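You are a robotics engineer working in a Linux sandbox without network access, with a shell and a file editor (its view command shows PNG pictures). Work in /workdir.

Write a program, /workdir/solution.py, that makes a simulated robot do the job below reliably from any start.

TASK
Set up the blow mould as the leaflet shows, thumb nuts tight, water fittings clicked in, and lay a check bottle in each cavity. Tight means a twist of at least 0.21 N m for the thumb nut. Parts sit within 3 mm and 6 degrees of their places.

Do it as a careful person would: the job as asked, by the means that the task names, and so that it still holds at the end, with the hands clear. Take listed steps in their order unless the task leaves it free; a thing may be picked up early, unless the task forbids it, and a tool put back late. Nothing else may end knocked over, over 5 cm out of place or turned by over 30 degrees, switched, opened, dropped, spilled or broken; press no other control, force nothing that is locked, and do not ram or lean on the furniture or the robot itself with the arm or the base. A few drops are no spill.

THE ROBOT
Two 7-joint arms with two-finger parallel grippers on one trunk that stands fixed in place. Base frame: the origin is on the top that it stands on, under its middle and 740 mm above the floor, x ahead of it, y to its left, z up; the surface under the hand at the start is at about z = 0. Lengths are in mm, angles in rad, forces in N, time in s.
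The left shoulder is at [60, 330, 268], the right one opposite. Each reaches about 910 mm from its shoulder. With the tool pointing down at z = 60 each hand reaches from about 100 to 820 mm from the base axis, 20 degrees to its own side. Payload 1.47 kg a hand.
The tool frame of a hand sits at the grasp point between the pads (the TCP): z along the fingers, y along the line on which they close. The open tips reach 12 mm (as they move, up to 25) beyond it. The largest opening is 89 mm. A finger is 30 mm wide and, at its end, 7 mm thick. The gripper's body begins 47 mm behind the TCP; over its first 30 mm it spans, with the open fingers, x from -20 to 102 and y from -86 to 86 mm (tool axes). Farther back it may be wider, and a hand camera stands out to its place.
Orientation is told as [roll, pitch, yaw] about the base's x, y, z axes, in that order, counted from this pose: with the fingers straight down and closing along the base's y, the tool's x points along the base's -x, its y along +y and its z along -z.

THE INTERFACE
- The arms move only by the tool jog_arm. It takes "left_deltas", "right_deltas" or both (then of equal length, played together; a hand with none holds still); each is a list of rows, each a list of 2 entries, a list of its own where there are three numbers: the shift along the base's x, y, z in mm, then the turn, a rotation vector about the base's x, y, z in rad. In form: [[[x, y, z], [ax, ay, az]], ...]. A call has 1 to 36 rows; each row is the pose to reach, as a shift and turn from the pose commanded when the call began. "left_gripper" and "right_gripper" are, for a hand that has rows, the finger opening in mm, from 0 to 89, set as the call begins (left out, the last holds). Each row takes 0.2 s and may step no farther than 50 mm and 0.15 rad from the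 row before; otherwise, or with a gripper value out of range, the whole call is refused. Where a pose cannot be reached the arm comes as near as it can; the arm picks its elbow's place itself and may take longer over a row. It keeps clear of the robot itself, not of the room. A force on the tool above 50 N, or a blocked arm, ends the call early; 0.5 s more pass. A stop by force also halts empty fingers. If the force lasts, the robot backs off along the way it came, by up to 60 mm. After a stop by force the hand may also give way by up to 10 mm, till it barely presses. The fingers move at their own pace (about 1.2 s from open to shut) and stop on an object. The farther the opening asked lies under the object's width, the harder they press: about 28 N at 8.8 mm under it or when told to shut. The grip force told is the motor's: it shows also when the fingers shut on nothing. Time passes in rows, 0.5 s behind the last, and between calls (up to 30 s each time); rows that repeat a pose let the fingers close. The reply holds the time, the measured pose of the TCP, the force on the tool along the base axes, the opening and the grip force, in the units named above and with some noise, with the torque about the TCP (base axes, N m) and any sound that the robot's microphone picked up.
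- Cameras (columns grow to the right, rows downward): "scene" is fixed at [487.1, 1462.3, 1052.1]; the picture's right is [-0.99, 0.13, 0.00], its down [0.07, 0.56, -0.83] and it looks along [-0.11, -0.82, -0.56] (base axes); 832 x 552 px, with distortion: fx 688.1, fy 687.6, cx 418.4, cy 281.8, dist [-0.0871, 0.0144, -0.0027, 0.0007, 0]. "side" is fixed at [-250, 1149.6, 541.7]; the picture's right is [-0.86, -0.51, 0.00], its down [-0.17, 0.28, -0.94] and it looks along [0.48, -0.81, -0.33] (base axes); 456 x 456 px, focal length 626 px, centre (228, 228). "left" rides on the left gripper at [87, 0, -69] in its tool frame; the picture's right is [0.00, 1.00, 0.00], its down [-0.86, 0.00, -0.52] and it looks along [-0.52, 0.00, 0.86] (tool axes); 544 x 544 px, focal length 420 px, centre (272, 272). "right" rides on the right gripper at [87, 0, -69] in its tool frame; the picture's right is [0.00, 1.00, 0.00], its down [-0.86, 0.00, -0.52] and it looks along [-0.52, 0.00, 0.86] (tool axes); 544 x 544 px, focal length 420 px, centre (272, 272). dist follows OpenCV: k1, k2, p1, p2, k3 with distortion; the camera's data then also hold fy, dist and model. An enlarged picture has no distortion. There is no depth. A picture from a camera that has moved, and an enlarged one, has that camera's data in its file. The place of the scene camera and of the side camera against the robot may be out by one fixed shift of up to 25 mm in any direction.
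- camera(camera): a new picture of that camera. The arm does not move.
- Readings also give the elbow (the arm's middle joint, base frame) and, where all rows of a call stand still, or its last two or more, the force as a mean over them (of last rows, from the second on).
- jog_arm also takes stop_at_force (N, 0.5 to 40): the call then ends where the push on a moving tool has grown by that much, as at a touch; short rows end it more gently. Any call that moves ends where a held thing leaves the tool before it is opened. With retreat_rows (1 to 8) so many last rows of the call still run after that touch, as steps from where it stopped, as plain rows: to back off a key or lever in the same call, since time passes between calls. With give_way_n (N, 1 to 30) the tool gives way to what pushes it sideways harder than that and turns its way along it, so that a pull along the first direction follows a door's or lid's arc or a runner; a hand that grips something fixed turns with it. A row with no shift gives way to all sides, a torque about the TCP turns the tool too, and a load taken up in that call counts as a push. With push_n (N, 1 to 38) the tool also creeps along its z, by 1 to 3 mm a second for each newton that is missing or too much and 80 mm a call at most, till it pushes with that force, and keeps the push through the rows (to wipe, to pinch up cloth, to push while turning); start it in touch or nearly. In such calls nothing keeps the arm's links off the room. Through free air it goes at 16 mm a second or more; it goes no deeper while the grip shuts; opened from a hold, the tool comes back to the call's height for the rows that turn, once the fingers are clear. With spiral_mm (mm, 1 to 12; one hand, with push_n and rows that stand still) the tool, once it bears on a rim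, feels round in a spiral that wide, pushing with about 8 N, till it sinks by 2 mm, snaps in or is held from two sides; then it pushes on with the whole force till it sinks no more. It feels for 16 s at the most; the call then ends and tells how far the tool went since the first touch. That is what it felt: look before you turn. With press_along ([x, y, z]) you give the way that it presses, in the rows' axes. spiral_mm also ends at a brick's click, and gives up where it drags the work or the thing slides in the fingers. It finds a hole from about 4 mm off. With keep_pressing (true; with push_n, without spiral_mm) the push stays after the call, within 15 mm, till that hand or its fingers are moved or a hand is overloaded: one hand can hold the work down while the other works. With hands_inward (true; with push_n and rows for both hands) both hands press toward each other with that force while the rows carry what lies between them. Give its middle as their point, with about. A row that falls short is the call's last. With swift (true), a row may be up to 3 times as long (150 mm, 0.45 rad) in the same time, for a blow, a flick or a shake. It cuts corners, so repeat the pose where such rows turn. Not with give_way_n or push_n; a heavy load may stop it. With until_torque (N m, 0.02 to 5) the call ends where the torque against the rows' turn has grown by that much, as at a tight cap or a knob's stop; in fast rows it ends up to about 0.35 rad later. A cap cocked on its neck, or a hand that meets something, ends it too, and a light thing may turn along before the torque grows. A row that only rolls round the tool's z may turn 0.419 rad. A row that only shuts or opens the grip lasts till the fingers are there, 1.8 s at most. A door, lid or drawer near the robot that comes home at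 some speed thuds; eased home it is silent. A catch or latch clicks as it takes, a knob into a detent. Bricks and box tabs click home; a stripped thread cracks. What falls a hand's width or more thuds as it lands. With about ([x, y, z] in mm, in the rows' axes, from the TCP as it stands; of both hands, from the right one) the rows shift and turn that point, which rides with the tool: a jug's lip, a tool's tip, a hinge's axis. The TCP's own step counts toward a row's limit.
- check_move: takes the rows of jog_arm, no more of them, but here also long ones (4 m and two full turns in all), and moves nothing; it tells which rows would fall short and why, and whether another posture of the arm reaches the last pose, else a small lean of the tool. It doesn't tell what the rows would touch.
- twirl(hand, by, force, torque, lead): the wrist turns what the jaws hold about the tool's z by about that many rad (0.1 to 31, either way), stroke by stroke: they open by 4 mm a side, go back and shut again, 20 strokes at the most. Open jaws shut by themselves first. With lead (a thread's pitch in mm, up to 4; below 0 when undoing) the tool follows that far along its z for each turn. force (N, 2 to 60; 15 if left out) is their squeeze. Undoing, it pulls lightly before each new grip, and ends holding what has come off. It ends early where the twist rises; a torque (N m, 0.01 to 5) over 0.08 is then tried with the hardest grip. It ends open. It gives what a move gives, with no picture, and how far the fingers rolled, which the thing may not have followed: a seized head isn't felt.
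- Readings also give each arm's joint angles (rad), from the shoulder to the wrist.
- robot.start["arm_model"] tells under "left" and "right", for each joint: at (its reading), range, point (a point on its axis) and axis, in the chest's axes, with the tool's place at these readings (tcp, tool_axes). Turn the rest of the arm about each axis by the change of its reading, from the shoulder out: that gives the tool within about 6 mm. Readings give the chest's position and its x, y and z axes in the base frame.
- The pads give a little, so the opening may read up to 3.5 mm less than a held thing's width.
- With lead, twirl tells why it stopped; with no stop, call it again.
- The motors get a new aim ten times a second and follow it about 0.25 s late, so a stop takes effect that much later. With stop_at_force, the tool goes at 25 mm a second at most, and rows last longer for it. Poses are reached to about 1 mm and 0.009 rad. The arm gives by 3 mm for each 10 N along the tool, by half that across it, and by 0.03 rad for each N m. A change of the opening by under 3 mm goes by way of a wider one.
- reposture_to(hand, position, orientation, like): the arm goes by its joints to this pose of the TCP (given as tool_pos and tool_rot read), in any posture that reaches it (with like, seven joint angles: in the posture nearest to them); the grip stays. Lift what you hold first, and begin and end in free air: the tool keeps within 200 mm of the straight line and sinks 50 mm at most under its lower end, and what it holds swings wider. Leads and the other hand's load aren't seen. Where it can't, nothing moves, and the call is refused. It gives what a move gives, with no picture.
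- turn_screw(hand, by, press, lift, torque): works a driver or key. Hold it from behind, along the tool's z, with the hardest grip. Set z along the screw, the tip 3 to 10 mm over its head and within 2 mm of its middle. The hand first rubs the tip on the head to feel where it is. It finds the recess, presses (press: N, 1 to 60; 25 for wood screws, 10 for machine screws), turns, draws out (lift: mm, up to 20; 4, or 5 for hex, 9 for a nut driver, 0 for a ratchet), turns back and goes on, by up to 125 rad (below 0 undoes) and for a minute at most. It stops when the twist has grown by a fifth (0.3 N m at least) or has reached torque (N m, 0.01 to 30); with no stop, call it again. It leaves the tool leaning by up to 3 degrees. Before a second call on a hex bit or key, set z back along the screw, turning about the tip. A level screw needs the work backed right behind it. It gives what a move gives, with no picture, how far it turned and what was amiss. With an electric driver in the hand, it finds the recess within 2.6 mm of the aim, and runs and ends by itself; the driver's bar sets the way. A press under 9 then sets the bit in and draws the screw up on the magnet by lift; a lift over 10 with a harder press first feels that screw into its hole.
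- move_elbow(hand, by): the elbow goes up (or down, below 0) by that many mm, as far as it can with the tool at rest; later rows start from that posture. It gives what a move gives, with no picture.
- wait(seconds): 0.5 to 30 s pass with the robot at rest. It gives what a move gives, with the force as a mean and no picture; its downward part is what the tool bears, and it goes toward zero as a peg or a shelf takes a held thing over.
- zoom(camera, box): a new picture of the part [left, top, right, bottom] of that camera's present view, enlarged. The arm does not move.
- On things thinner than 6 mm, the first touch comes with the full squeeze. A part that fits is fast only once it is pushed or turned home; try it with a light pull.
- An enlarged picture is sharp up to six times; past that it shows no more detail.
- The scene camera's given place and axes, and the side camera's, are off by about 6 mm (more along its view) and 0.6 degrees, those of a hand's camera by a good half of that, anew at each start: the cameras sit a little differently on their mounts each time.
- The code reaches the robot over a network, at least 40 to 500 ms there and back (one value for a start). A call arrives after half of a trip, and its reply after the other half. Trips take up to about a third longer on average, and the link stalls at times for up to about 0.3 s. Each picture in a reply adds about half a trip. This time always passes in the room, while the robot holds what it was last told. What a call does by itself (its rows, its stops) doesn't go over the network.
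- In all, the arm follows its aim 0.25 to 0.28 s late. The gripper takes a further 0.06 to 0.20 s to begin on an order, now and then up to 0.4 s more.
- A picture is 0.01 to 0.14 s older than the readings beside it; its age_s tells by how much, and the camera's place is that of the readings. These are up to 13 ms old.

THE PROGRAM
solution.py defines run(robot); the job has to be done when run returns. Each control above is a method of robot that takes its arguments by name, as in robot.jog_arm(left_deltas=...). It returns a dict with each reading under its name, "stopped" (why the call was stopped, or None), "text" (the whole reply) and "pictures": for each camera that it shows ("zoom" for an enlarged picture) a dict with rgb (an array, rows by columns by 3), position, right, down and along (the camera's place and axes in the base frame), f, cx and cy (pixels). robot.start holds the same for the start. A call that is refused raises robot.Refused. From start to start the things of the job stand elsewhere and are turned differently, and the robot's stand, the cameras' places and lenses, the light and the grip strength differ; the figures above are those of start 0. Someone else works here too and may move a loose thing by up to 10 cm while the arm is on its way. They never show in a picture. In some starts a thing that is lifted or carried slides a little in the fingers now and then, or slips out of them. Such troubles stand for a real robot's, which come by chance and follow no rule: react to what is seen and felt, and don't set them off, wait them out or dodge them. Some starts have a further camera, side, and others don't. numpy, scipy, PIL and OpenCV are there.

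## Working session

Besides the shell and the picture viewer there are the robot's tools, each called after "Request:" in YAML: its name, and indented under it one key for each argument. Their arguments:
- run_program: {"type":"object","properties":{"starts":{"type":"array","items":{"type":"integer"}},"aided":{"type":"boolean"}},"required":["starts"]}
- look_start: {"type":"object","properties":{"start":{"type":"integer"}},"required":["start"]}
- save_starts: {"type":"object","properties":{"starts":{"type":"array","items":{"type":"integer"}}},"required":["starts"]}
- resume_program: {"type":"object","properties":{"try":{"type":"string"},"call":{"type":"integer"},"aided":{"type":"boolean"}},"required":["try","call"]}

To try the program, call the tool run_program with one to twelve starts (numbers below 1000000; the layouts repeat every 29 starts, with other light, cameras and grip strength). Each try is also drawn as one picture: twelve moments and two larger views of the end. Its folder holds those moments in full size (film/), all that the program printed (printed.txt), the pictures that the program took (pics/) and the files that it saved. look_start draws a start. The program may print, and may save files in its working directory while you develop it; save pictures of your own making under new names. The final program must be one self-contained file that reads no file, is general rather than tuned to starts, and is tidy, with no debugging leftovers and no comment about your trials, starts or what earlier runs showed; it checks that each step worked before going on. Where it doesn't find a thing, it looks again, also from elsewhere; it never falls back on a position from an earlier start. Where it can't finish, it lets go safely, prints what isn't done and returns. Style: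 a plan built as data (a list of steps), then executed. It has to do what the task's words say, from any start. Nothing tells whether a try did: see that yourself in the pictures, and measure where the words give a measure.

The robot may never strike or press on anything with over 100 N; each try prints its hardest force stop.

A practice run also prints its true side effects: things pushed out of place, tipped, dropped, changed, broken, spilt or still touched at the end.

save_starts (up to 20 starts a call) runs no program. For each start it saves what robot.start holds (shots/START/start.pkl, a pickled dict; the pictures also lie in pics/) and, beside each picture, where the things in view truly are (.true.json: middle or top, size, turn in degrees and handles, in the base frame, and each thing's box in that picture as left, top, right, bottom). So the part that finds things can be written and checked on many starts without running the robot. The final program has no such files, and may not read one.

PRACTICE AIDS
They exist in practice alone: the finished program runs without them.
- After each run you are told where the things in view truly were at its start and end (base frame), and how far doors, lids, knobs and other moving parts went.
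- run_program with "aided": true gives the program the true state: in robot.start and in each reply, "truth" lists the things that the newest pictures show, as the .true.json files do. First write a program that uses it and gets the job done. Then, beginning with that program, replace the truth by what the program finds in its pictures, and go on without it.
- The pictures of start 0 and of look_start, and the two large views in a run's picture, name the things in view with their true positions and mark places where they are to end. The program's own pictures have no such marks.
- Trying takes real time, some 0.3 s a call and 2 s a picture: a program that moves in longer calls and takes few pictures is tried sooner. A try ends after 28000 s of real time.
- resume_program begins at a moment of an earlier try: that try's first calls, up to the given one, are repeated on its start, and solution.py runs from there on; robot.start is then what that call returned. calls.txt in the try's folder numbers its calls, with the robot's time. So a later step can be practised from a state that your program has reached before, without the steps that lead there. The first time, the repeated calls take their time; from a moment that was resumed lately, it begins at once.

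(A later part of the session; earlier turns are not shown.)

```bash
cd /workdir; cat dev/src/20_things.py dev/src/60_look.py
```

```text
# ---------------------------------------------------------------- the things of the job

SIDES = (1, -1)
MOULD_TOP, POCKET_FLOOR, POCKET_END, POCKET_Y = 40.0, 24.6, 68.1, 67.9
STUD_X, STUD_TOP, PORT_X, GUIDE_X, HOLE_Y = 68.1, 58.2, -80.0, 28.0, 128.0
INSERT_HEIGHT, INSERT_WIDTH, STEP_HEIGHT = 38.0, 55.9, 15.5

# A way to take hold: the jaws' closing axis, the width, and points that lie midway between the faces.
Hold = namedtuple("Hold", "axis width patch")


@dataclass(eq=False)
class Kind:
    name: str
    shape: Shape
    colour: str = "grey"
    count: int = 1
    holds: tuple = ()
    likes: tuple = (np.eye(4),)     # the turns that leave it looking the same
    rests: tuple = ()               # its directions that may point up where it is let go, the usual one first
    is_round: bool = False
    berth: float = 0.0              # the room to leave around it


@dataclass(eq=False)
class Thing:
    kind: Kind
    pose: np.ndarray
    views: tuple = ()
    merit: float = 0.0
    placed: bool = False
    rechecked: bool = False     # it was doubted once, and then found in the same place

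    @property
    def shape(self):
        return self.kind.shape

    @property
    def middle(self):
        return apply(self.pose, self.shape.middle)

    @property
    def is_level(self):
        """Whether it rests in its usual way."""
        return abs((self.pose[:3, :3] @ self.kind.rests[0])[2] - 1) < 0.003


def bore(low, high, radius, **where):
    """A hole with a rim at each end."""
    return [Cone(low, high, radius, **where), Cone(low - 0.3, high + 0.3, radius, **where)]


def insert_kind(name, colour, block, step, cavity, flat_ends):
    sides, length = (-INSERT_WIDTH / 2, INSERT_WIDTH / 2), 2 * max(map(abs, block))
    solids = [Box(xs, sides, (0, height)) for xs, height in ((block, INSERT_HEIGHT), (step, STEP_HEIGHT)) if xs]
    where = dict(at=Z * INSERT_HEIGHT, axis=X)
    mouths = [Cone(x - 0.3, x + 0.3, r, **where) for x, r in cavity if x in block]
    lips = [line((a, s * r, INSERT_HEIGHT), (b, s * q, INSERT_HEIGHT), 2)
            for (a, r), (b, q) in zip(cavity, cavity[1:]) for s in SIDES]
    across = grid(steps(*block, 2), [0], steps(0, INSERT_HEIGHT, 2))
    along = grid([0], steps(*sides, 2), steps(0, STEP_HEIGHT - 1, 2))
    holds = tuple(hold for s in SIDES for hold in (Hold(s * Y, INSERT_WIDTH, across), Hold(s * X, length, along)))
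    likes = (np.eye(4),) if step else (np.eye(4), frame(axes=turn(Z * np.pi)))
    return Kind(name, Shape(solids, lathe(cavity, **where) + mouths, lips), colour, 2, holds, likes,
                (Z, *(-end for end in flat_ends)))


def round_kind(name, colour, count, profile, hollows, gripped, width, rests, **looks):
    holds = (Hold(Y, width, grid([0], [0], steps(*gripped, 1))),)
    likes = tuple(frame(axes=turn(Z * t)) for t in np.arange(24) * np.pi / 12)
    return Kind(name, Shape(lathe(profile), hollows, **{"pitch": 1.0, **looks}), colour, count, holds, likes,
                rests, True)


def fitting_kind(colour):
    profile = [(0, 3.8), (0.9, 4.7), (11, 4.7), (11, 8.87), (16, 8.87), (16, 8.45), (35.9, 8.45)]
    return round_kind(f"{colour} water fitting", colour, 1, profile, bore(20, 35.9, 2.9), (17, 35), 17.0, (Z, X))


def mould_shape():
    solids = [Box((-100, 100), (-150, 150), (0, MOULD_TOP)), Box((-70, 70), (-170, 170), (0, 8))]
    hollows, marks = [], []
    for s in SIDES:
        solids += lathe([(MOULD_TOP, 3.8), (STUD_TOP - 1.7, 3.8), (STUD_TOP, 2.9)], at=(s * STUD_X, 0, 0))
        solids += [Cone(8, 12.5, 7.3, at=(x, s * 161, 0)) for x in (-50, 50)]
        across = (s * POCKET_Y - 28.5, s * POCKET_Y + 28.5)
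        hollows += [Box((-POCKET_END, POCKET_END), across, (POCKET_FLOOR, z)) for z in (MOULD_TOP, MOULD_TOP + 1)]
        for x, radius in ((GUIDE_X, 6.1), (-GUIDE_X, 6.1), (PORT_X, 5.1)):
            hollows += bore(25, MOULD_TOP, radius, at=(x, s * HOLE_Y, 0))
        marks += [ring(np.array([PORT_X, s * HOLE_Y, MOULD_TOP]), radius, 2) for radius in (9.5, 13.8)]
    return Shape(solids, hollows, marks, pitch=3.0)


def tray_shape():
    solids = [Box((-120, 120), (-105, 105), (0, 18))]
    solids += [Box((40, 84), (y - 2.6, y + 2.6), (18, 24.5)) for y in (-59, -21, 21, 59)]
    solids += [Cone(18, 26, 2.7, at=(-80, y, 0)) for y in (26, 78)]
    holes = [(-24.5, y, 6.2) for y in (-78, -26, 26, 78)] + [(-80, y, 5.2) for y in (-78, -26)]
    return Shape(solids, [c for x, y, r in holes for c in bore(6, 18, r, at=(x, y, 0))], pitch=3.0)


BASE = insert_kind("base insert", "orange", (-2.86, 18.85), (-18.85, -2.86),
                   [(10.7, 0), (10.7, 19.5), (15.3, 24), (18.85, 24)], [X])
NECK = insert_kind("neck insert", "grey", (-23.35, 7.4), (7.4, 23.35),
                   [(-23.35, 24.3), (-14.9, 17), (4.25, 17), (4.25, 10.9), (7.4, 10.9)], [-X])
BODY = insert_kind("body insert", "grey", (-24.9, 24.9), None, [(-24.9, 23.9), (24.9, 23.9)], [X, -X])
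BAR = Kind("clamp bar", Shape([Box((-15, 15), (-105, 105), (-4, 4))], bore(-4, 4, 4.9),
                              [ring(Z * z, 4.9, 0.6) for z in (-4, 4)], pitch=3.0), "grey", 2,
           (Hold(X, 30.0, grid([0], steps(-16, 16, 2), steps(-4, 4, 1))),),
           tuple(frame(axes=turn(axis * np.pi)) for axis in (0 * Z, X, Y, Z)), (Z, -Z))
NUT = round_kind("thumb nut", "brass", 2, [(0, 8), (4, 8), (4, 13.7), (14, 13.7)], bore(0, 14, 4.4),
                 (4, 14), 27.4, (Z, unit(Z + X), X, -Z))
PIN = round_kind("guide pin", "grey", 2, [(0, 4.8), (1, 5.8), (12.8, 5.8), (12.8, 9.9), (16.8, 9.9), (16.8, 6.95),
                                          (51.5, 6.95), (55.2, 4.7)], [], (18, 51), 14.0, (Z, X),
                 marks=[ring(Z * 55.2, 4.7, 0.5)])
BUSH = round_kind("guide bush", "brass", 2, [(0, 4.8), (1.1, 5.85), (12.9, 5.85), (12.9, 9.9), (34.9, 9.9)],
                  bore(15, 34.9, 7.25), (13, 35), 20.0, (Z, X))
BLUE, RED = fitting_kind("blue"), fitting_kind("red")
BOTTLE = round_kind("check bottle", "clear", 2, [(0, 19), (4.6, 23.2), (58.9, 23.2), (65.5, 16.6), (84.5, 16.6)], [],
                    (15, 55), 46.7, (X,), pitch=2.0, clear=True)
SMALL_KINDS = (BASE, NECK, BODY, NUT, PIN, BUSH, BLUE, RED, BOTTLE)

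MOULD = Kind("mould", mould_shape())
TRAY = Kind("tray", tray_shape())
BAR_REST = Kind("bar rest", Shape([Box((-55, 55), (s * 65, s * 75), (0, 12)) for s in SIDES]
                                  + [Box((-5.5, 5.5), (-65, 65), (0, 5))], pitch=3.0))
LEAFLET = Kind("leaflet", Shape([Box((0, 3), (-210, 210), (0, 300))], pitch=8.0), berth=4)
LEAFLET_LEAN = turn(Y * np.radians(30))
ARM_COLUMN = Kind("arm column", Shape([Cone(0, 9, 63), Cone(9, 268, 46), Box((-112, -40), (-26, 26), (12, 56))],
                                      pitch=8.0), berth=4)
POLE = Kind("camera pole", Shape([Cone(0, 55, 49), Cone(55, 90, 36), Box((-130, 66), (-32, 32), (85, 110)),
                                  Box((-75, 20), (-20, 20), (110, 350)), Box((-170, -25), (-20, 20), (350, 900))],
                                 pitch=8.0), berth=9)
# ---------------------------------------------------------------- looking about

def looking_poses(point, distances, leans, yaws):
    """Tool poses whose camera looks at a point, leaning from the vertical by each of the leans."""
    poses = []
    for distance, lean, yaw in itertools.product(distances, leans, yaws):
        camera = frame(axes=turn(Z * yaw) @ turn(Y * (0.545 - lean)) @ HAND_DOWN) @ frame(axes=CAMERA[:3, :3])
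        poses.append(shifted(camera, point - distance * camera[:3, 2]) @ inv(CAMERA))
    return np.array(poses)


class Eyes:
    """Finds things with the hand cameras and keeps the room up to date."""

    def __init__(self, rig):
        self.rig, self.room, self.bench, self.mould = rig, rig.room, None, None
        self.doubts = []
        self.mould_for = {}     # the mould's pose by each arm's own measure

    def go_look(self, poses, costs, hands=HANDS):
        """Bring a hand to the best of some looking poses, and open its fingers out of the picture."""
        rig = self.rig
        clear = (rig.hand_clearance(poses, WIDEST) > 14) & (apply(poses, PALM.skin)[..., 2].min(1) > CRUISE + 60)
        rig.reach(poses, np.where(clear, costs, np.inf), hands)
        if rig.gap < WIDEST - 3:
            rig.jaws(WIDEST)

    def look_at(self, point, half, earlier=(), hands=HANDS, distance=320, lean=0.55, ignore=()):
        """A picture of half mm around a point, from a side that the earlier views did not have."""
        poses = looking_poses(point, [distance], (0.25, 0.545, 0.8), circle(12))
        eyes = (poses @ CAMERA)[:, :3, 3]
        marks = point + np.vstack([8 * sphere(8), ring(0 * Z, 20, 12)[:, :3]])
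        marks = marks[self.room.distance(marks, ignore) > 0]
        seen = in_sight(np.tile(marks, (len(eyes), 1)), np.repeat(eyes, len(marks), 0), self.room.besides(*ignore))
        costs = 0.3 * (~seen).reshape(len(eyes), -1).sum(1) + 1.5 * abs(np.arccos(unit(eyes - point)[:, 2]) - lean)
        for view in earlier:
            costs += 3 * np.maximum(0, 0.8 - np.arccos(np.clip(unit(eyes - point) @ unit(view.eye - point), -1, 1)))
        self.go_look(poses, costs, hands)
        return self.rig.view(point, half)

    def look_down(self, x, y, height=500.0, yaw=0.0):
        """A wide picture of the bench around a spot."""
        leans, yaws = (0, 0.2, 0.4), yaw + np.array([0, 0.3, -0.3, 0.7, -0.7, 1.5, -1.5, np.pi])
        costs = np.add.outer(4 * np.array(leans), 1.5 * abs(yaws - yaw)).ravel()
        self.go_look(looking_poses(np.array([x, y, 0.0]), [height], leans, yaws), costs,
                     [HANDS[y < 0]] if self.mould is None else HANDS)
        return self.rig.view()

    def fit_flat(self, kind, pose, views, span):
        """How well, and at what level pose within span mm of a guess, a large thing suits the views."""
        others = [thing for thing in self.room.things if thing.kind is not kind or kind is BAR]
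        near = [shifted(turned(pose, Z * t, pose[:3, 3]), shift) for t in (-0.04, 0, 0.04)
                for shift in grid(*[steps(-span, span, 4)] * 2, [0])]
        pose = scan(kind.shape, pose, np.array(near), views, 2.5, others)
        pose = refine(kind.shape, pose, views, ON_LEVEL, others, (6, 4, 3))
        return agreement(kind.shape, pose, views, others, 2.5), pose

    def find_flat(self, overview, kind, height, level=0.0):
        """Add the large flat thing whose top, at that height, shows in the overview as a grey oblong."""
        top = kind.shape.solids[0]
        for spot in overview.oblongs(*(top.high - top.low)[:2], height, self.room.all_of(MOULD, TRAY, BAR)):
            fits = [self.fit_flat(kind, spot @ frame(Z * level, turn(Z * yaw)), overview.views, 24)
                    for yaw in ((0,) if kind is BAR else (0, np.pi))]
            score, pose = max(fits, key=lambda fit: fit[0])
            if score > 0.55:
                self.room.things.append(Thing(kind, pose))
                return self.room.things[-1]
        return None

    def calibrate(self, wide_views):
        """Fit the mounts of both cameras, and the mould's pose, to pictures of the mould."""
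        spots = ((0, 100, 0.25), (-40, 0, 0.8), (40, -60, 0.545), (0, 0, 0.25), (-30, 60, 0.545), (0, -90, 0.545))
        for hand, side in zip(HANDS[::-1], SIDES[::-1]):
            views, wide = [], [view for view in wide_views if view.camera is self.rig.cameras[hand]]
            for x, y, lean in spots:
                point = apply(self.mould.pose, (x, side * y, MOULD_TOP + 10))
                views.append(self.look_at(point, 200, views, [hand], distance=260, lean=lean))
                pose = adjust_camera(MOULD.shape, self.mould.pose, views + wide) if len(views) > 2 else None
                if pose is not None and sum(agreement(MOULD.shape, pose, [view]) > 0.5 for view in views) > 2:
                    self.mould_for[hand] = pose
                    self.rig.cameras[hand].aside = np.median([jaws_aside(view) for view in views + wide])
                    break
            else:
                raise Trouble(f"the {hand} camera's pictures of the mould do not agree")
        self.mould.pose = between(*self.mould_for.values())

    def survey(self):
        """Find the mould, calibrate the cameras on it, and find everything else."""
        views = [self.look_down(290, y) for y in (-130, 130)]
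        for view in views:
            view.camera.tint = bench_tint([view])
        for more in ((), (-380, 380), (0,)):
            views += [self.look_down(330, y) for y in more]
            self.mould = self.find_flat(Overview(views), MOULD, MOULD_TOP)
            if self.mould:
                break
        else:
            raise Trouble("the mould is not to be seen")
        middle = self.mould.pose[1, 3]
        views += [self.look_down(310, middle + y) for y in (500, 250, 0, -250, -500)]
        for camera in self.rig.cameras.values():
            camera.tint = bench_tint([view for view in views if view.camera is camera])
        behind = frame(self.mould.pose[:3, 3] + 260 * X, LEAFLET_LEAN)
        leaflet = Thing(LEAFLET, self.fit_flat(LEAFLET, behind, views, 40)[1])
        self.room.things.append(leaflet)
        self.calibrate(views)
        leaflet.pose = self.fit_flat(LEAFLET, leaflet.pose, views, 12)[1]
        self.bench = Overview(views).bench()
        self.gather(views)
        self.search()

    def missing(self):
        return [kind for kind in (*SMALL_KINDS, BAR) if len(self.room.all_of(kind)) < kind.count]

    def search(self, near=None):
        """Look over the bench, first near a point, until no part is missing. In the end the doubtful ones count."""
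        ys = self.mould.pose[1, 3] + np.array([500, 250, 0, -250, -500])
        rounds = [[(310, y, 500, 0) for y in ys],
                  [(x, y, 400, yaw) for x, yaw in ((170, 1.5), (470, -1.5)) for y in ys]]
        if near is not None:
            rounds.insert(0, [(np.clip(near[0], 200, 450), near[1] + y, 450, 0) for y in (-70, 70)])
        for spots in rounds:
            views = []
            for spot in spots if self.missing() else ():
                with contextlib.suppress(Trouble):
                    views.append(self.look_down(*spot))
            if views:
                self.forget_moved(views)
                self.gather(views)
        for thing in sorted(self.doubts, key=lambda doubt: -doubt.merit):
            if thing.kind in self.missing() and self.room.touch(thing) > -3:
                self.room.things.append(thing)
        self.doubts = []

    def forget_moved(self, views):
        """Take those loose things out of the room that the views no longer show in their places."""
        for thing in self.room.all_of(*SMALL_KINDS, BAR, TRAY):
            others, marks = self.room.besides(thing), apply(thing.pose, thing.shape.skin[::5])
            clear = [view for view in views if view.sees(marks, others).mean() > 0.6
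                     and not robot_mask(view)[view.silhouette([thing])].any()]
            if clear and not thing.placed and agreement(thing.shape, thing.pose, clear, others, 1.2) < 0.25:
                self.room.things.remove(thing)

    def find_again(self, thing):
        """Look for a thing where it last was, and then farther off."""
        self.room.things.remove(thing)
        last = thing.middle
        if self.room.touch(thing) > 5:
            last = self.resting_point(last + np.outer(np.arange(0, last[2], 2), -Z))
        found = self.check_lead([thing.kind], last)
        if found:
            found.rechecked = norm(found.middle - thing.middle) < 3
        self.search(last)

    def inspect(self, kinds, point):
        """Look at a point from two or three sides, and tell what is there."""
        radius, views, thing = max(kind.shape.radius for kind in kinds), [], None
        for lean in (0.55, 0.55, 0.25):
            aim = thing.middle if thing else point
            views.append(self.look_at(aim, 28 + radius, views, [self.rig.hand] if views else HANDS, lean=lean))
            if len(views) > 1:
                thing = identify(kinds, point, views, self.room)
                if thing and thing.merit > CERTAIN and thing.is_level:
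                    break
        return thing

    def check_lead(self, kinds, point):
        """Add the thing that is at a point to the room, or keep it in mind if it is doubtful."""
        with contextlib.suppress(Trouble):
            thing = self.inspect(kinds, point)
            if thing and thing.merit > LIKELY:
                self.room.things.append(thing)
                return thing
            self.doubts += [thing] if thing else []
        return None

    def gather_flat(self, views):
        """Find the tray with its bottles, and the bars on their rest."""
        overview = Overview(views)
        tray = not self.room.all_of(TRAY) and self.find_flat(overview, TRAY, 18)
        while BAR in self.missing() and self.find_flat(overview, BAR, 20, level=16):
            bars = [bar for bar in self.room.all_of(BAR) if not bar.placed]
            if len(bars) == BAR.count and not self.room.all_of(BAR_REST):
                rest = frame((bars[0].middle + bars[1].middle) * (0.5, 0.5, 0), bars[0].pose[:3, :3])
                rest = refine(BAR_REST.shape, rest, views, ON_LEVEL, bars, (5, 3, 2))
                self.room.things.append(Thing(BAR_REST, rest))
        for y in (-40, 40):
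            if tray and BOTTLE in self.missing():
                self.check_lead([BOTTLE], apply(tray.pose, (73, y, 42)))

    def gather(self, views):
        """Inspect what the views show besides the known things, until no part is missing."""
        self.gather_flat(views)
        masks = [unexplained(view, self.room, self.bench) for view in views]
        for cue in masks[0]:
            duds = []
            while len(duds) < 5:
                kinds = [kind for kind in self.missing() if cue in (kind.colour.replace("clear", "grey"), "sharp")]
                leads = [(area, self.aim_point(view, pixel)) for view, mask in zip(views, masks)
                         for area, pixel in blobs(view, mask[cue]) if kinds and area > 30]
                leads = [lead for lead in leads if all(norm(lead[1] - dud) > 20 for dud in duds)]
                if not leads:
                    break
                point = max(leads, key=lambda lead: lead[0])[1]
                thing = self.check_lead(kinds, point)
                if thing is None:
                    duds.append(point)
                    continue
                for view, mask in zip(views, masks):
                    covered = view.silhouette([thing], 5)
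                    for layer in mask.values():
                        layer &= ~covered

    def resting_point(self, points):
        """The first of some falling points at which a small thing would lie on what is there."""
        below = points - Z * 17
        return points[np.argmax(self.room.distance(below, self.room.all_of(ARM_COLUMN, POLE, LEAFLET)) < 0)]

    def aim_point(self, view, pixel):
        return self.resting_point(view.on_level(np.tile(pixel, (40, 1)), np.linspace(100, 0, 40)[:, None]))

    # ---- close looks from where the hand is

    def slid(self, thing, views, span):
        """The pose that suits the views best of those to which a thing may have slid by up to span mm."""
        shifts = grid(*[steps(-span, span, 1)] * 2, [0])
        near = shifted(np.tile(thing.pose, (len(shifts), 1, 1)), shifts)
        return scan(thing.shape, thing.pose, near, views, 0.7, self.room.besides(thing))

    def sight(self, thing, span):
        """The thing as one picture shows it within span mm of where it is taken to be, with its merit."""
        view, others = self.rig.view(thing.middle, thing.shape.radius + span + 8), self.room.besides(thing)
        fits = [refine(thing.shape, pose, [view], ON_LEVEL, others, (1.6, 1.0, 0.6, 0.4))
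                for pose in (thing.pose, self.slid(thing, [view], span))]
        scores = [agreement(thing.shape, pose, [view], others, 0.5) for pose in fits]
        better = int(scores[1] > scores[0] + 0.03)
        return Thing(thing.kind, fits[better], (view,), scores[better])

    def measure(self, thing, views=()):
        """Fit a thing, near where it is taken to be, to pictures from two sides. Gives how well they agree."""
        views, others = list(views), self.room.besides(thing)
        while len(views) < 2:
            views.append(self.look_at(thing.middle, thing.shape.radius + 14, views,
                                      [self.rig.hand] if views else HANDS, distance=240, ignore=[thing]))
        guesses = [thing.pose, shifted(thing.pose, 4 * Z), shifted(thing.pose, 9 * Z), self.slid(thing, views, 14)]
        fits = [refine(thing.shape, pose, views, ANYHOW, others) for pose in guesses]
        scores = [agreement(thing.shape, pose, views, others, 0.5) - 0.03 * (i > 0) for i, pose in enumerate(fits)]
        thing.pose = fits[np.argmax(scores)]
        return max(scores)

    def check_grasp(self):
        """Measure how the held thing sits in the fingers.

        A slide along the line of sight hardly shows, so it is believed only on strong evidence.
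        """
        rig, thing, shape = self.rig, self.rig.held, self.rig.held.shape
        view, others = rig.view(thing.middle, shape.radius + 14), self.room.besides(thing)
        gripped, closing = view.tool @ inv(rig.grasp), view.tool[:3, 1]
        middle, pads = apply(gripped, shape.middle), apply(view.tool, Z * (tip(rig.gap) - 6))
        ray = unit(np.cross(closing, np.cross(middle - view.eye, closing)))
        axes = np.column_stack([np.cross(closing, ray), closing, ray])
        slides, guesses = grid(steps(-14, 14, 0.7), [0], (-7, 0, 7)) @ axes.T, [gripped]
        for turns in ([0], steps(-0.3, 0.3, 0.06)):
            near = [shifted(np.tile(turned(gripped, closing * t, pads), (len(slides), 1, 1)), slides) for t in turns]
            scanned = scan(shape, gripped, np.vstack(near), [view], 0.6, others)
            depth = (apply(scanned, shape.middle) - middle) @ ray
            guesses += [shifted(scanned, ray * (along - depth)) for along in steps(-12, 12, 2)]
        freedom = np.kron(np.eye(2), axes) @ np.diag([1.0, 0.5, 0, 0.004, 0.05, 0.004])
        fits = []
        for pose in guesses:
            pose = refine(shape, pose, [view], freedom, others, (1.6, 1.0, 0.6, 0.4, 0.3))
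            across, _, along = abs((apply(pose, shape.middle) - middle) @ axes)
            doubt = 0.04 * bool(fits) + 0.005 * across + along * (0.035 if across < 1.5 else 0.01)
            doubt += 0.5 * norm(rotvec(pose[:3, :3] @ gripped[:3, :3].T))
            fits.append((agreement(shape, pose, [view], others) - doubt, pose))
        score, pose = max(fits, key=lambda fit: fit[0])
        if score < 0.35:
            raise Trouble(f"the {thing.kind.name} does not sit in the fingers as it should")
        rig.grasp = inv(pose) @ view.tool
        thing.pose = rig.tool() @ inv(rig.grasp)

    def mould_error(self, point):
        """The correction that a picture from here gives for places on the mould near a point."""
        view, others = self.rig.view(point, 90), self.room.besides(self.mould)
        known = self.mould_for[self.rig.hand]
        pose = refine(MOULD.shape, known, [view], ON_LEVEL / 8, others, (1.6, 1.0, 0.6, 0.4))
        is_sound = norm(apply(pose @ inv(known), point) - point) < 2.5 and agreement(
            MOULD.shape, pose, [view], others) > 0.4
        return (pose if is_sound else known) @ inv(self.mould.pose)
```

```bash
cd /workdir; cat dev/x_work.py dev/build.py dev/ed.py dev/t_aside.py; sed -n 1,200p dev/lib.py
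```

```text
exec(open('/workdir/dev/x_log.py').read())
import resource,traceback,re,sys,io
VERB=open('verbose.txt','w')
def vp(*a): print(*a,file=VERB,flush=True)
NC=[0]; TRUTH={}
class Spy:
    def __init__(s,r): s.r=r; s.start=r.start; s.Refused=r.Refused
    def __getattr__(s,n):
        f=getattr(s.r,n)
        def g(**k):
            try: out=f(**k)
            except s.Refused as e:
                r=W[0].rig; vp('   REFUSED',n,r.hand,'from',r.joints(),r.tool()[:3,3],'to',np.array(k.get('like',0)),np.array(k.get('position',0)),'gap',r.gap,'held',r.held and r.held.kind.name,e); raise
            NC[0]+=1
            if 'truth' in out: TRUTH['now']=out['truth']
            if n in('jog_arm','twirl','reposture_to'):
                h=W[0].rig.hand; d=k.get(h+'_deltas'); opts={a:b for a,b in k.items() if not a.endswith('_deltas') and a not in('like','orientation','position','hand')}
                extra=[l.replace('the force on the tool changed by as much as was asked; the commanded pose now lies on the row\'s line, as far along as the tool got','touch') for l in out['text'].split('\n') if l.strip() and 'joints allow' not in l and not l.startswith(HANDS[h=='left']+'_') and not re.match(r'(t|left_\w+( angles)?|right_\w+( angles)?|chest \w+):',l)]
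                vp('   #%d'%NC[0],n[:5],h[0],np.round(d[-1][0],1) if d else '',len(d) if d else '',opts or '','->',np.array(out[h+'_tool_pos']),'F',np.array(out[h+'_contact_force']),'gap',out[h+'_finger_gap'],' | '.join(extra)[:400])
            return out
        return g
W=[]
def wrap(cls,name,after):
    f=getattr(cls,name)
    def g(self,*a,**k):
        pre=self.rig.grasp.copy() if self.rig.grasp is not None else None; t=time.time()
        r=f(self,*a,**k); after(self,a,r,pre,time.time()-t); return r
    setattr(cls,name,g)
def tilt(p): return np.degrees(np.arccos(np.clip(-p[2,2],-1,1)))
def a_direct(s,a,m,pre,t):
    if m: vp(' move',a[0].kind.name,a[0].middle.round(),'%s c%.1f(%.1f %.1f %.1f) tilt %.0f->%.0f open %.0f tip %s end %s %.0fs'%(m.hand,m.cost,m.grip.cost,m.start.cost,m.end.cost,tilt(m.start.place@m.grip.pose),tilt(m.end.place@m.grip.pose),m.start.opening-m.grip.width,(m.grip.pose[:3,3]+tip(m.grip.width)*m.grip.pose[:3,2]).round(0),m.end.place[:3,3].round(0),t))
wrap(Planner,'direct',a_direct)
def a_sight(s,a,r,pre,t):
    vp('  sight v%d'%r.views[0].n,a[0].kind.name,'shift',r.middle-a[0].middle,'turn %.3f'%mismatch(r.kind,r.pose,a[0].pose)[1],'merit %.2f'%r.merit); LOG.setdefault('sights',[]).append((r.views[0].n,r.kind.name,a[0].pose,r.pose,[(x.kind.name,x.pose) for x in s.room.besides(a[0])]))
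wrap(Eyes,'sight',a_sight)
_agree=agreement; LAST=[]
def agreement(*a,**k):
    r=_agree(*a,**k); LAST.append(r); del LAST[:-3]; return r
_cg=Eyes.check_grasp
def true_near(th):
    c=[t for t in TRUTH.get('now') or [] if t.get('name')==th.kind.name and 'centre' in t]
    if not c: return None
    return min(c,key=lambda t:norm(np.array(t['centre'])-th.middle))
def cg(s):
    pre=s.rig.grasp.copy(); th=s.rig.held; room=[(x.kind.name,x.pose) for x in s.room.besides(th)]
    try: _cg(s)
    finally:
        tool=LASTV[0].tool; d=inv(s.rig.grasp)@pre; m=apply(inv(pre),th.shape.middle); t=true_near(th)
        tr='' if not t else 'true slide %s tilt %s'%(apply(inv(tool),t['centre'])-m,t.get('tilt'))
        p1=tool@inv(s.rig.grasp)
        vp('  grasp v%d'%(len(LOG['views'])-1),th.kind.name,'slide',apply(d,m)-m,'turn',(rotvec(d[:3,:3])*1000).round(),'agree %.2f'%_agree(th.shape,p1,[LASTV[0]],s.room.besides(th)),tr); LOG.setdefault('grasps',[]).append((len(LOG['views'])-1,th.kind.name,tool@inv(pre),p1,room))
Eyes.check_grasp=cg
LASTV=[None]; _v2=Rig.view
def v2(s,*a,**k): LASTV[0]=_v2(s,*a,**k); return LASTV[0]
Rig.view=v2
_ms=Eyes.measure
def ms(s,th,views=()):
    p0=th.pose; r=_ms(s,th,views); t=true_near(th); m0=apply(p0,th.shape.middle)
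    vp('  measure v%d'%(len(LOG['views'])-1),th.kind.name,'off',th.middle-m0,'turn %.3f'%mismatch(th.kind,th.pose,p0)[1],'merit %.2f'%r,'' if not t else 'true off %s tilt %s'%(t['centre']-m0,t.get('tilt')))
    LOG.setdefault('sights',[]).append((len(LOG['views'])-1,th.kind.name,p0,th.pose,[(x.kind.name,x.pose) for x in s.room.besides(th)])); return r
Eyes.measure=ms
wrap(Worker,'feel_for_bottle',lambda s,a,r,pre,t: vp('  feel',r,'excess %.1f'%(a[1].pose[2,3]-s.goal(a[0])[2,3])))
wrap(Eyes,'mould_error',lambda s,a,r,pre,t: vp('  mould v%d'%(len(LOG['views'])-1),'vs own',apply(r@s.mould.pose@inv(s.mould_for[s.rig.hand]),a[0])-a[0],'vs mean',apply(r,a[0])-a[0],'yaw %.1f'%(1000*yaw_of(r)),'agree %.2f'%LAST[-1]))
_print=print
def print(*a,**k):
    if 'file' in k: return _print(*a,**k)
    vp(*a)
    if not str(a[0]).startswith('  identify'): _print('#%d'%NC[0],*a,**k)
_co=Worker.carry_out
def snap(w): pickle.dump(dict(room=[(x.kind.name,x.pose,x.placed,x.merit) for x in w.room.things],cams={h:(c.mount,c.correction,c.tint,c.aside) for h,c in w.rig.cameras.items()},mf=w.eyes.mould_for,bench=w.eyes.bench,aims=w.rig.aims,hand=w.rig.hand,parked=w.rig.parked,fitted={k:w.room.things.index(t) for k,t in w.fitted.items()},start={k:W[1][k] for k in('arm_model','chest position')},call=NC[0],tool=w.rig.tool()),open('snap%d.pkl'%NC[0],'wb'))
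def co(s,step):
    if 'surveyed' not in LOG: LOG['surveyed']=[(x.kind.name,x.pose) for x in s.room.things]; LOG['bench']=s.eyes.bench
    vp('== STEP',step.name,'call',NC[0],'real %.0f'%(time.time()-T0)); snap(s); _co(s,step)
Worker.carry_out=co
_init=Worker.__init__
def init(s,robot):
    W.append(s); W.append(robot.start)
    import os
    if 'arm_model' not in robot.start or robot.start['t']>1:
        kinds={k.name:k for k in (*SMALL_KINDS,BAR,MOULD,TRAY,BAR_REST,LEAFLET,ARM_COLUMN,POLE)}
        d=pickle.load(open(open('/workdir/dev/resume.txt').read().strip(),'rb')); robot.start={**robot.start,**d['start']}; W[1]=robot.start
        robot.start['pictures']={h:dict(position=[0,0,0],right=X,down=Y,along=Z) for h in HANDS}
        _init(s,robot); s.room.things[:]=[Thing(kinds[n],p,placed=pl,merit=m) for n,p,pl,m in d['room']]
        for h,c in d['cams'].items(): s.rig.cameras[h]=Camera(*c)
        s.eyes.mould=s.room.all_of(MOULD)[0]; s.eyes.mould_for=d['mf']; s.eyes.bench=d['bench']; s.rig.hand=d['hand']; s.rig.parked=set(); NC[0]=d['call']
        s.fitted={k:s.room.things[i] for k,i in d['fitted'].items()}; s.eyes.survey=lambda:None; s.fastened=set(s.fitted)
        co0=Worker.carry_out; Worker.carry_out=lambda self,st: None if st.name in self.fitted else co0(self,st)
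    else: _init(s,robot)
Worker.__init__=init
_run=run
def run(robot):
    try: _run(Spy(robot))
    except Exception: print(traceback.format_exc())
    finally: save(W[0].rig)
    _print(' '*1200); _print('fitted',len(W[0].fitted),'calls',NC[0],'views',len(LOG['views']),'real %.0f cpu %.0f mem %d'%(time.time()-T0,time.process_time(),resource.getrusage(0).ru_maxrss/1000))
import glob,sys
def source(): return '\n\n'.join(open(f).read().rstrip('\n')+'\n' for f in sorted(glob.glob('/workdir/dev/src/*.py')))
if __name__=='__main__':
    s=source()
    if len(sys.argv)>1: s+="\nexec(open('/workdir/dev/%s').read())\n"%sys.argv[1]
    open('/workdir/solution.py','w').write(s); print(len(s.split('\n')),'lines')
def sub(p,old,new):
    import glob
    if '/' not in p: p=glob.glob('/workdir/dev/src/%s*'%p)[0]
    s=open(p).read(); assert s.count(old)==1,(p,old,s.count(old)); open(p,'w').write(s.replace(old,new))
def cut(p,a,b,new):
    import glob
    if '/' not in p: p=glob.glob('/workdir/dev/src/%s*'%p)[0]
    s=open(p).read(); assert s.count(a)==1,(a,s.count(a)); i=s.index(a); j=len(s) if b is None else s.index(b,i+1); open(p,'w').write(s[:i]+new+s[j:])
exec(open('/workdir/dev/lib.py').read())
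import re
for run in sorted(sum((glob.glob('/workdir/runs/%s*'%a) for a in sys.argv[1:]),[])):
    g=Log(run+'/log.pkl'); L=open(run+'/verbose.txt').read().split('\n'); V=g.L['views']
    out={h:[] for h in HANDS}; n_ins={h:0 for h in HANDS}; ts={h:[] for h in HANDS}
    pos=lambda l:np.array(re.search(r'-> \[(.*?)\]',l)[1].split(),float)
    dl=lambda l:np.array(re.search(r'jog_a . \[(.*?)\]',l)[1].split(),float)
    for i,l in enumerate(L):
        m=re.match(r'  grasp v(\d+) (\w+ \w+).*?(true slide \[(.*?)\])?( tilt.*)?$',l)
        if not m: continue
        d=V[int(m[1])]; h=d['hand']; R=d['tool'][:3,:3]
        if m[4]:
            t=np.array(m[4].split(),float)
            if norm(t)<8: ts[h].append((t[1],*R[:2,1]))
        if not L[i+1].startswith('  mould'): continue
        n_ins[h]+=1; j=i+2; seq=[]
        while L[j].startswith('   #') and 'gripper' not in L[j] and len(seq)<7: seq.append(L[j]); j+=1
        k=[a for a,s in enumerate(seq) if 'spiral' in s]
        if k and k[0]>=2:
            k=k[0]; aim=pos(seq[k-3])+dl(seq[k-2])/.6 if '] 1  ->' in seq[k-2] else pos(seq[k-2])
            e=(pos(seq[k])-aim)*(1,1,0); out[h].append('%s(%.1f %.1f)'%(m[2].replace(' insert','').split()[-1][:4],e@unit(R[:,0]*(1,1,0)),e@R[:,1]))
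    for h in HANDS:
        t=np.array(ts[h]); c=g.cams[h].correction
        print(run[-11:],h[0],'aside %.2f'%g.cams[h].aside,'true y %.2f (n%d)'%(t[:,0].mean() if len(t) else 0,len(t)),'corr',c[:3,3].round(1),'ins',n_ins[h],' '.join(out[h]))
import sys,time,pickle,glob; sys.path.insert(0,'/workdir/dev')
for _f in sorted(glob.glob('/workdir/dev/src/*.py')): exec(compile(open(_f).read(),_f,'exec'))
from mont import mont,load
np.set_printoptions(precision=2,suppress=True,linewidth=200)
CORR0={'left':frame([-.64,-3.15,7.04],turn(np.array([1.24,.68,6.39])*1e-3)),'right':frame([-.79,1.54,0],turn(np.array([-.16,.39,-.19])*1e-3))}
def bright(view,s=1): return cv2.resize((255*(view.rgb/255.)**.7).astype(np.uint8),None,fx=s,fy=s)
def draw(view,shape,pose,im=None,col=(0,255,0),others=(),s=1):
    if im is None: im=bright(view,s)
    e=view.visible_edges(shape,pose,others)
    for u in view.project(apply(pose,e[:,:3])): cv2.circle(im,tuple(((u+.5)*s-.5).round().astype(int).tolist()),1,col,-1)
    return im
def startpkl(s): return pickle.load(open(f'/workdir/shots/{s}/start.pkl','rb'))
ALLK={k.name:k for k in (*SMALL_KINDS,BAR,MOULD,TRAY,BAR_REST,LEAFLET,ARM_COLUMN,POLE)}
class Log:
        if not path.endswith('.pkl'): path=sorted(glob.glob('/workdir/runs/%s*'%path))[0]+'/log.pkl'
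        s.L=L=pickle.load(open(path,'rb')); s._v={}
        def mount(h):
            m=np.array([inv(d['tool'])@d['given'] for d in L['views'] if d['hand']==h]); m=np.median(m,0); return frame(m[:3,3],turn(rotvec(m[:3,:3])))
        s.cams={h:Camera(*c) if len(c)>=3 else Camera(mount(h),*c) for h,c in L['cameras'].items()}
        s.arms={h:Arm(L['start'],h) for h in HANDS}
    def view(s,n):
        if n not in s._v:
            d=s.L['views'][n]; g=d['given']
            pic=dict(right=g[:3,0],down=g[:3,1],along=g[:3,2],position=g[:3,3],f=d['f'],cx=d['centre'][0]+.5,cy=d['centre'][1]+.5,rgb=cv2.imdecode(d['rgb'],1))
            s._v[n]=View(pic,s.cams[d['hand']],fingers(round(d['gap'])),d['balls'])
        return s._v[n]
    def room(s,lst=None):
        r=Room(s.arms.values()); r.things=[Thing(ALLK[n],p.copy()) for n,p in (s.L['room'] if lst is None else lst)]; return r
```

```bash
cd /workdir; for s in 0 7 9 11 12 13 25 26; do echo "== $s"; cat runs/029_start$s/printed.txt | grep -v '^ *$' | cut -c1-200; done; python3 dev/t_aside.py 029 | cut -c1-260
```

```text
== 0
#170 neck insert on the blue side: the neck insert slipped out of the fingers.
#235 body insert on the blue side: the body insert was not gripped squarely.
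#259 body insert on the blue side: reposture_to was refused: it found no way there; nothing moved.
#263 body insert on the blue side: reposture_to was refused: it found no way there; nothing moved.
#267 body insert on the blue side: reposture_to was refused: it found no way there; nothing moved.
#272 body insert on the blue side: reposture_to was refused: it found no way there; nothing moved.
#334 clamp bar on the far stud: the clamp bar slipped out of the fingers.
#443 thumb nut on the far stud: the thumb nut slipped out of the fingers.
fitted 18 calls 769 views 178 real 2108 cpu 229 mem 355
== 7
#337 thumb nut on the far stud: the thumb nut does not sit in the fingers as it should.
#443 thumb nut on the near stud: the thumb nut does not take the thread.
#647 guide pin on the red side: the hand met something on its way to the guide pin.
#657 guide pin on the red side: the hand does not get at the guide pin.
#667 guide pin on the red side: the hand does not get at the guide pin.
#676 guide pin on the red side: the hand does not get at the guide pin.
#690 guide pin on the red side: the hand does not get at the guide pin.
#746 check bottle on the blue side: the check bottle is not found in its place.
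#776 check bottle on the blue side: the check bottle is not found in its place.
fitted 18 calls 867 views 179 real 2303 cpu 203 mem 358
== 9
#405 blue water fitting on the blue side: the hand met something on its way to the blue water fitting.
fitted 18 calls 656 views 151 real 1722 cpu 138 mem 337
== 11
#172 neck insert on the blue side: the neck insert was not gripped squarely.
#221 neck insert on the blue side: the neck insert is not found in its place.
#252 neck insert on the blue side: the neck insert is not found in its place.
#282 neck insert on the blue side: the neck insert is not found in its place.
#314 neck insert on the blue side: the neck insert is not found in its place.
#345 neck insert on the blue side: the neck insert is not found in its place.
#467 clamp bar on the far stud: the clamp bar is not found in its place.
#481 clamp bar on the far stud: the clamp bar was not gripped squarely.
fitted 18 calls 862 views 199 real 2336 cpu 206 mem 369
== 12
#195 neck insert on the red side: the neck insert is not where it was.
#341 thumb nut on the far stud: the hand does not get at the thumb nut.
#629 check bottle on the red side: the check bottle is not found in its place.
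#634 check bottle on the red side: no hand gets hold of the check bottle.
#639 check bottle on the red side: no hand gets hold of the check bottle.
#644 check bottle on the red side: no hand gets hold of the check bottle.
#649 check bottle on the red side: no hand gets hold of the check bottle.
fitted 18 calls 689 views 156 real 2196 cpu 446 mem 341
== 13
#385 thumb nut on the near stud: the thumb nut slipped out of the fingers.
#553 guide bush on the red side: reposture_to was refused: it found no way there; nothing moved.
#651 check bottle on the blue side: the check bottle slipped out of the fingers.
#675 check bottle on the blue side: no hand gets hold of the check bottle.
#687 check bottle on the blue side: no hand gets hold of the check bottle.
#691 check bottle on the blue side: no hand gets hold of the check bottle.
#695 check bottle on the blue side: no hand gets hold of the check bottle.
#699 check bottle on the blue side: no hand gets hold of the check bottle.
#705 check bottle on the blue side: no hand gets hold of the check bottle.
#709 check bottle on the blue side: no hand gets hold of the check bottle.
#715 check bottle on the blue side: no hand gets hold of the check bottle.
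#721 check bottle on the blue side: no hand gets hold of the check bottle.
#727 check bottle on the blue side: no hand gets hold of the check bottle.
#733 check bottle on the blue side: no hand gets hold of the check bottle.
#739 Stopped: gave up on the check bottle on the blue side.
#739 Not done: check bottle on the blue side.
#739 Not done: check bottle on the red side.
fitted 16 calls 739 views 180 real 2857 cpu 819 mem 361
== 25
fitted 18 calls 677 views 158 real 1752 cpu 165 mem 341
== 26
#124 base insert on the blue side: reposture_to was refused: it found no way there; nothing moved.
#233 body insert on the blue side: the body insert was not gripped squarely.
#555 guide bush on the blue side: reposture_to was refused: it found no way there; nothing moved.
#581 guide bush on the blue side: reposture_to was refused: it found no way there; nothing moved.
#718 check bottle on the blue side: the check bottle is not found in its place.
#772 check bottle on the red side: the check bottle is not found in its place.
#801 check bottle on the red side: the check bottle is not found in its place.
#830 check bottle on the red side: the check bottle is not found in its place.
#858 check bottle on the red side: the check bottle is not found in its place.
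#887 check bottle on the red side: the check bottle is not found in its place.
#915 check bottle on the red side: the check bottle is not found in its place.
fitted 18 calls 979 views 192 real 2341 cpu 225 mem 362
/029_start0 l aside -0.07 true y 0.93 (n7) corr [-0.8 -2.5  6.9] ins 7 neck(-3.2 1.1) nut(0.8 0.4) wate(0.3 0.3) bush(-1.1 1.3)
/029_start0 r aside -0.11 true y 0.39 (n12) corr [ 0.3  1.1 -0.6] ins 11 body(0.6 -0.0) pin(1.8 -0.8)
029_start11 l aside 1.11 true y -0.23 (n11) corr [1.1 2.3 2.5] ins 12 neck(-0.5 1.7) neck(-3.4 1.6) neck(0.2 1.9) neck(-4.3 1.4) neck(-5.9 1.4) neck(0.6 -0.2) bar(-1.4 0.7) pin(-1.1 1.5)
029_start11 r aside 1.24 true y 0.14 (n11) corr [-0.2 -2.3  0.1] ins 11 base(-1.9 2.5) body(0.5 2.2) body(-0.4 2.2) wate(-0.3 1.6) wate(-0.9 2.2) bush(-0.2 0.9)
029_start12 l aside 0.29 true y -0.65 (n5) corr [1.4 1.7 2.7] ins 6 bar(0.1 -2.2)
029_start12 r aside -1.14 true y 0.20 (n11) corr [-0.  -0.2  2.4] ins 12 body(0.7 -1.8) body(1.8 -2.6) nut(-0.0 -2.0) wate(2.0 0.7) wate(2.4 -0.3) pin(2.8 -0.4) pin(0.2 -1.1)
029_start13 l aside -0.24 true y -0.62 (n13) corr [ 0.2 -1.2 -5.9] ins 11 base(1.1 -1.5) base(-0.4 -0.1) body(2.4 -0.9) bar(-0.1 -1.0) bar(2.2 0.4) nut(0.3 -2.1) bush(-0.7 -0.4) pin(1.0 -1.4)
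029_start13 r aside -1.44 true y -0.22 (n3) corr [-1.4  0.8  3.1] ins 5 nut(0.1 -2.0) wate(0.2 -1.3) wate(1.5 -1.1) pin(-0.4 -3.1)
029_start25 l aside 0.03 true y 0.38 (n10) corr [2.  1.8 2.5] ins 11 neck(-0.3 0.2) body(1.1 -1.1) bar(2.5 1.5) wate(0.1 0.1)
029_start25 r aside -0.75 true y 0.03 (n8) corr [ 2.  -2.1  0.2] ins 8 base(-2.1 -0.7) wate(4.3 -3.4) bush(2.5 0.2) pin(0.8 -1.2)
029_start26 l aside -0.41 true y 0.18 (n10) corr [1.1 1.8 3.1] ins 11 body(2.6 -0.3) bar(2.2 -2.1) bar(2.6 1.6) bush(0.7 0.3) bush(1.2 -1.5) pin(1.5 -0.9)
029_start26 r aside -1.15 true y -0.06 (n14) corr [-3.4 -0.9  3.6] ins 14 nut(-1.8 -2.0) pin(1.2 -1.6)
/029_start7 l aside -1.07 true y 0.47 (n5) corr [-4.6  1.1 -4.6] ins 6 body(-1.2 -1.4) bar(-1.8 0.5) nut(-1.2 -2.2)
/029_start7 r aside -0.01 true y -0.25 (n16) corr [ 0.8  2.3 -4.3] ins 17 base(-1.5 -0.3) body(1.1 0.0) nut(4.4 -0.2) nut(1.5 0.4) wate(-2.0 -2.3) wate(-0.7 -3.1) bush(0.4 -2.1) bush(-2.0 -1.0) bush(-1.3 -1.8) pin(-1.2 -2.0)
/029_start9 l aside 0.87 true y -0.57 (n6) corr [ 3.  -0.7 -8.1] ins 6 body(2.4 1.2) bar(1.5 3.0) nut(1.7 0.5)
/029_start9 r aside 0.47 true y -0.62 (n10) corr [-1.   2.2 -3. ] ins 12 neck(1.6 0.9) nut(-0.2 -0.6) wate(0.3 -0.5) wate(1.0 0.0) bush(0.4 0.9) pin(1.1 -0.4)
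```

```bash
cd /workdir; grep -n "REFUSED" runs/029_start*/verbose.txt | cut -c1-420; grep -n "jaws_aside" -A22 dev/src/30_fit.py | head -60
```

```text
runs/029_start0/verbose.txt:49:   REFUSED reposture_to left from [ 1.36 -0.2   0.04  1.7   0.01  1.5  -0.42] [ 128.8 -103.7  433.2] to [ 1.53  0.06 -0.    2.    0.    1.09 -2.39] [  78.12 -153.63  220.02] gap 89.0 held None it found no way there; nothing moved
runs/029_start0/verbose.txt:231:   REFUSED reposture_to right from [ 0.99  0.13 -1.    1.56  0.1   1.37  0.42] [ 590.9 -298.8  381.4] to [1.35 0.46 0.   1.73 0.23 1.12 0.81] [135.65 204.71 119.3 ] gap 88.8 held None it found no way there; nothing moved
runs/029_start0/verbose.txt:237:   REFUSED reposture_to right from [ 1.4  -0.02 -0.02  2.08  0.    1.08  2.69] [146.7 124.  224.1] to [ 1.44  0.35  0.    1.92 -0.    0.87 -2.12] [132.46 202.54 117.63] gap 88.8 held None it found no way there; nothing moved
runs/029_start0/verbose.txt:243:   REFUSED reposture_to right from [ 1.25  0.34  0.08  1.62 -0.03  1.19  1.07] [202.8 220.6 223.8] to [1.35 0.46 0.   1.73 0.23 1.12 0.82] [135.18 203.82 119.3 ] gap 88.8 held None it found no way there; nothing moved
runs/029_start0/verbose.txt:250:   REFUSED reposture_to right from [ 1.29  0.37  0.03  1.79  0.22  1.15 -2.34] [147.8 182.6 144.2] to [ 1.35  0.46  0.    1.73  0.23  1.12 -2.33] [135.14 203.78 119.3 ] gap 88.8 held None it found no way there; nothing moved
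runs/029_start13/verbose.txt:524:   REFUSED reposture_to right from [-0.24  0.08 -0.03  2.31  0.23  0.95  0.63] [ 449.9 -401.   104.7] to [ 0.39  0.48  0.    1.78  0.92  1.87 -2.45] [350.15  10.48 224.2 ] gap 19.4 held guide bush it found no way there; nothing moved
runs/029_start26/verbose.txt:97:   REFUSED reposture_to right from [ 0.35  0.36  0.01  1.6  -0.01  1.19  0.11] [ 597.2 -126.7  219.7] to [1.45 0.34 0.   1.94 0.   0.87 0.75] [124.81 199.75 117.63] gap 89.0 held None it found no way there; nothing moved
runs/029_start26/verbose.txt:524:   REFUSED reposture_to left from [ 0.16  0.77  1.49  2.17 -0.89  1.1  -1.02] [  94.3 -129.6  118.8] to [ 0.51 -0.2   0.75  1.7   0.    1.5  -0.47] [ 184.46 -100.18  409.07] gap 19.6 held guide bush it found no way there; nothing moved
runs/029_start26/verbose.txt:551:   REFUSED reposture_to left from [ 0.17  0.75  1.48  2.16 -0.87  1.09  1.33] [  93.5 -131.7  118.2] to [ 0.52 -0.2   0.74  1.7   0.    1.5   1.88] [ 184.29 -100.06  409.6 ] gap 20.0 held guide bush it found no way there; nothing moved
203:def jaws_aside(view):
204-    """How far a picture shows the jaws to stand aside of the tool's reading."""
205-    jaws, closing = view.screens.pop(), view.tool[:3, 1]
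206-    near = np.array([shifted(view.tool, closing * y) for y in steps(-3, 3, 0.25)])
207-    sideways = np.outer([*closing, 0, 0, 0], np.eye(6)[0])
208-    pose = refine(jaws.shape, scan(jaws.shape, view.tool, near, [view], 0.5), [view], sideways, (), (1.0, 0.6))
209-    view.screens.append(jaws)
210-    return (pose - view.tool)[:3, 3] @ closing
211-
212-
213-def adjust_camera(shape, pose, views):
214-    """Fit a camera's mount to its pictures of a level shape. Gives the shape's pose, if enough of them agree."""
215-    camera, sightings = views[0].camera, []
216-    for view in views:
217-        shifts = grid(*[steps(-16, 16, 2)] * 2, [0]) @ view.pose[:3, :3].T
218-        own = scan(shape, pose, shifted(np.tile(pose, (len(shifts), 1, 1)), shifts), [view], 2)
219-        own = refine(shape, own, [view], ANYHOW, (), (5, 5, 3, 3, 2, 1.2, 0.8, 0.8))
220-        marks = view.visible_edges(shape, own)[::10, :3]
221-        if len(marks) > 15 and agreement(shape, own, [view]) > 0.65:
222-            sightings.append((view, marks, view.project(apply(own, marks))))
223-
224-    def misses(p):
225-        camera.correction = frame(p[:3], turn(p[3:6] / 300))
```

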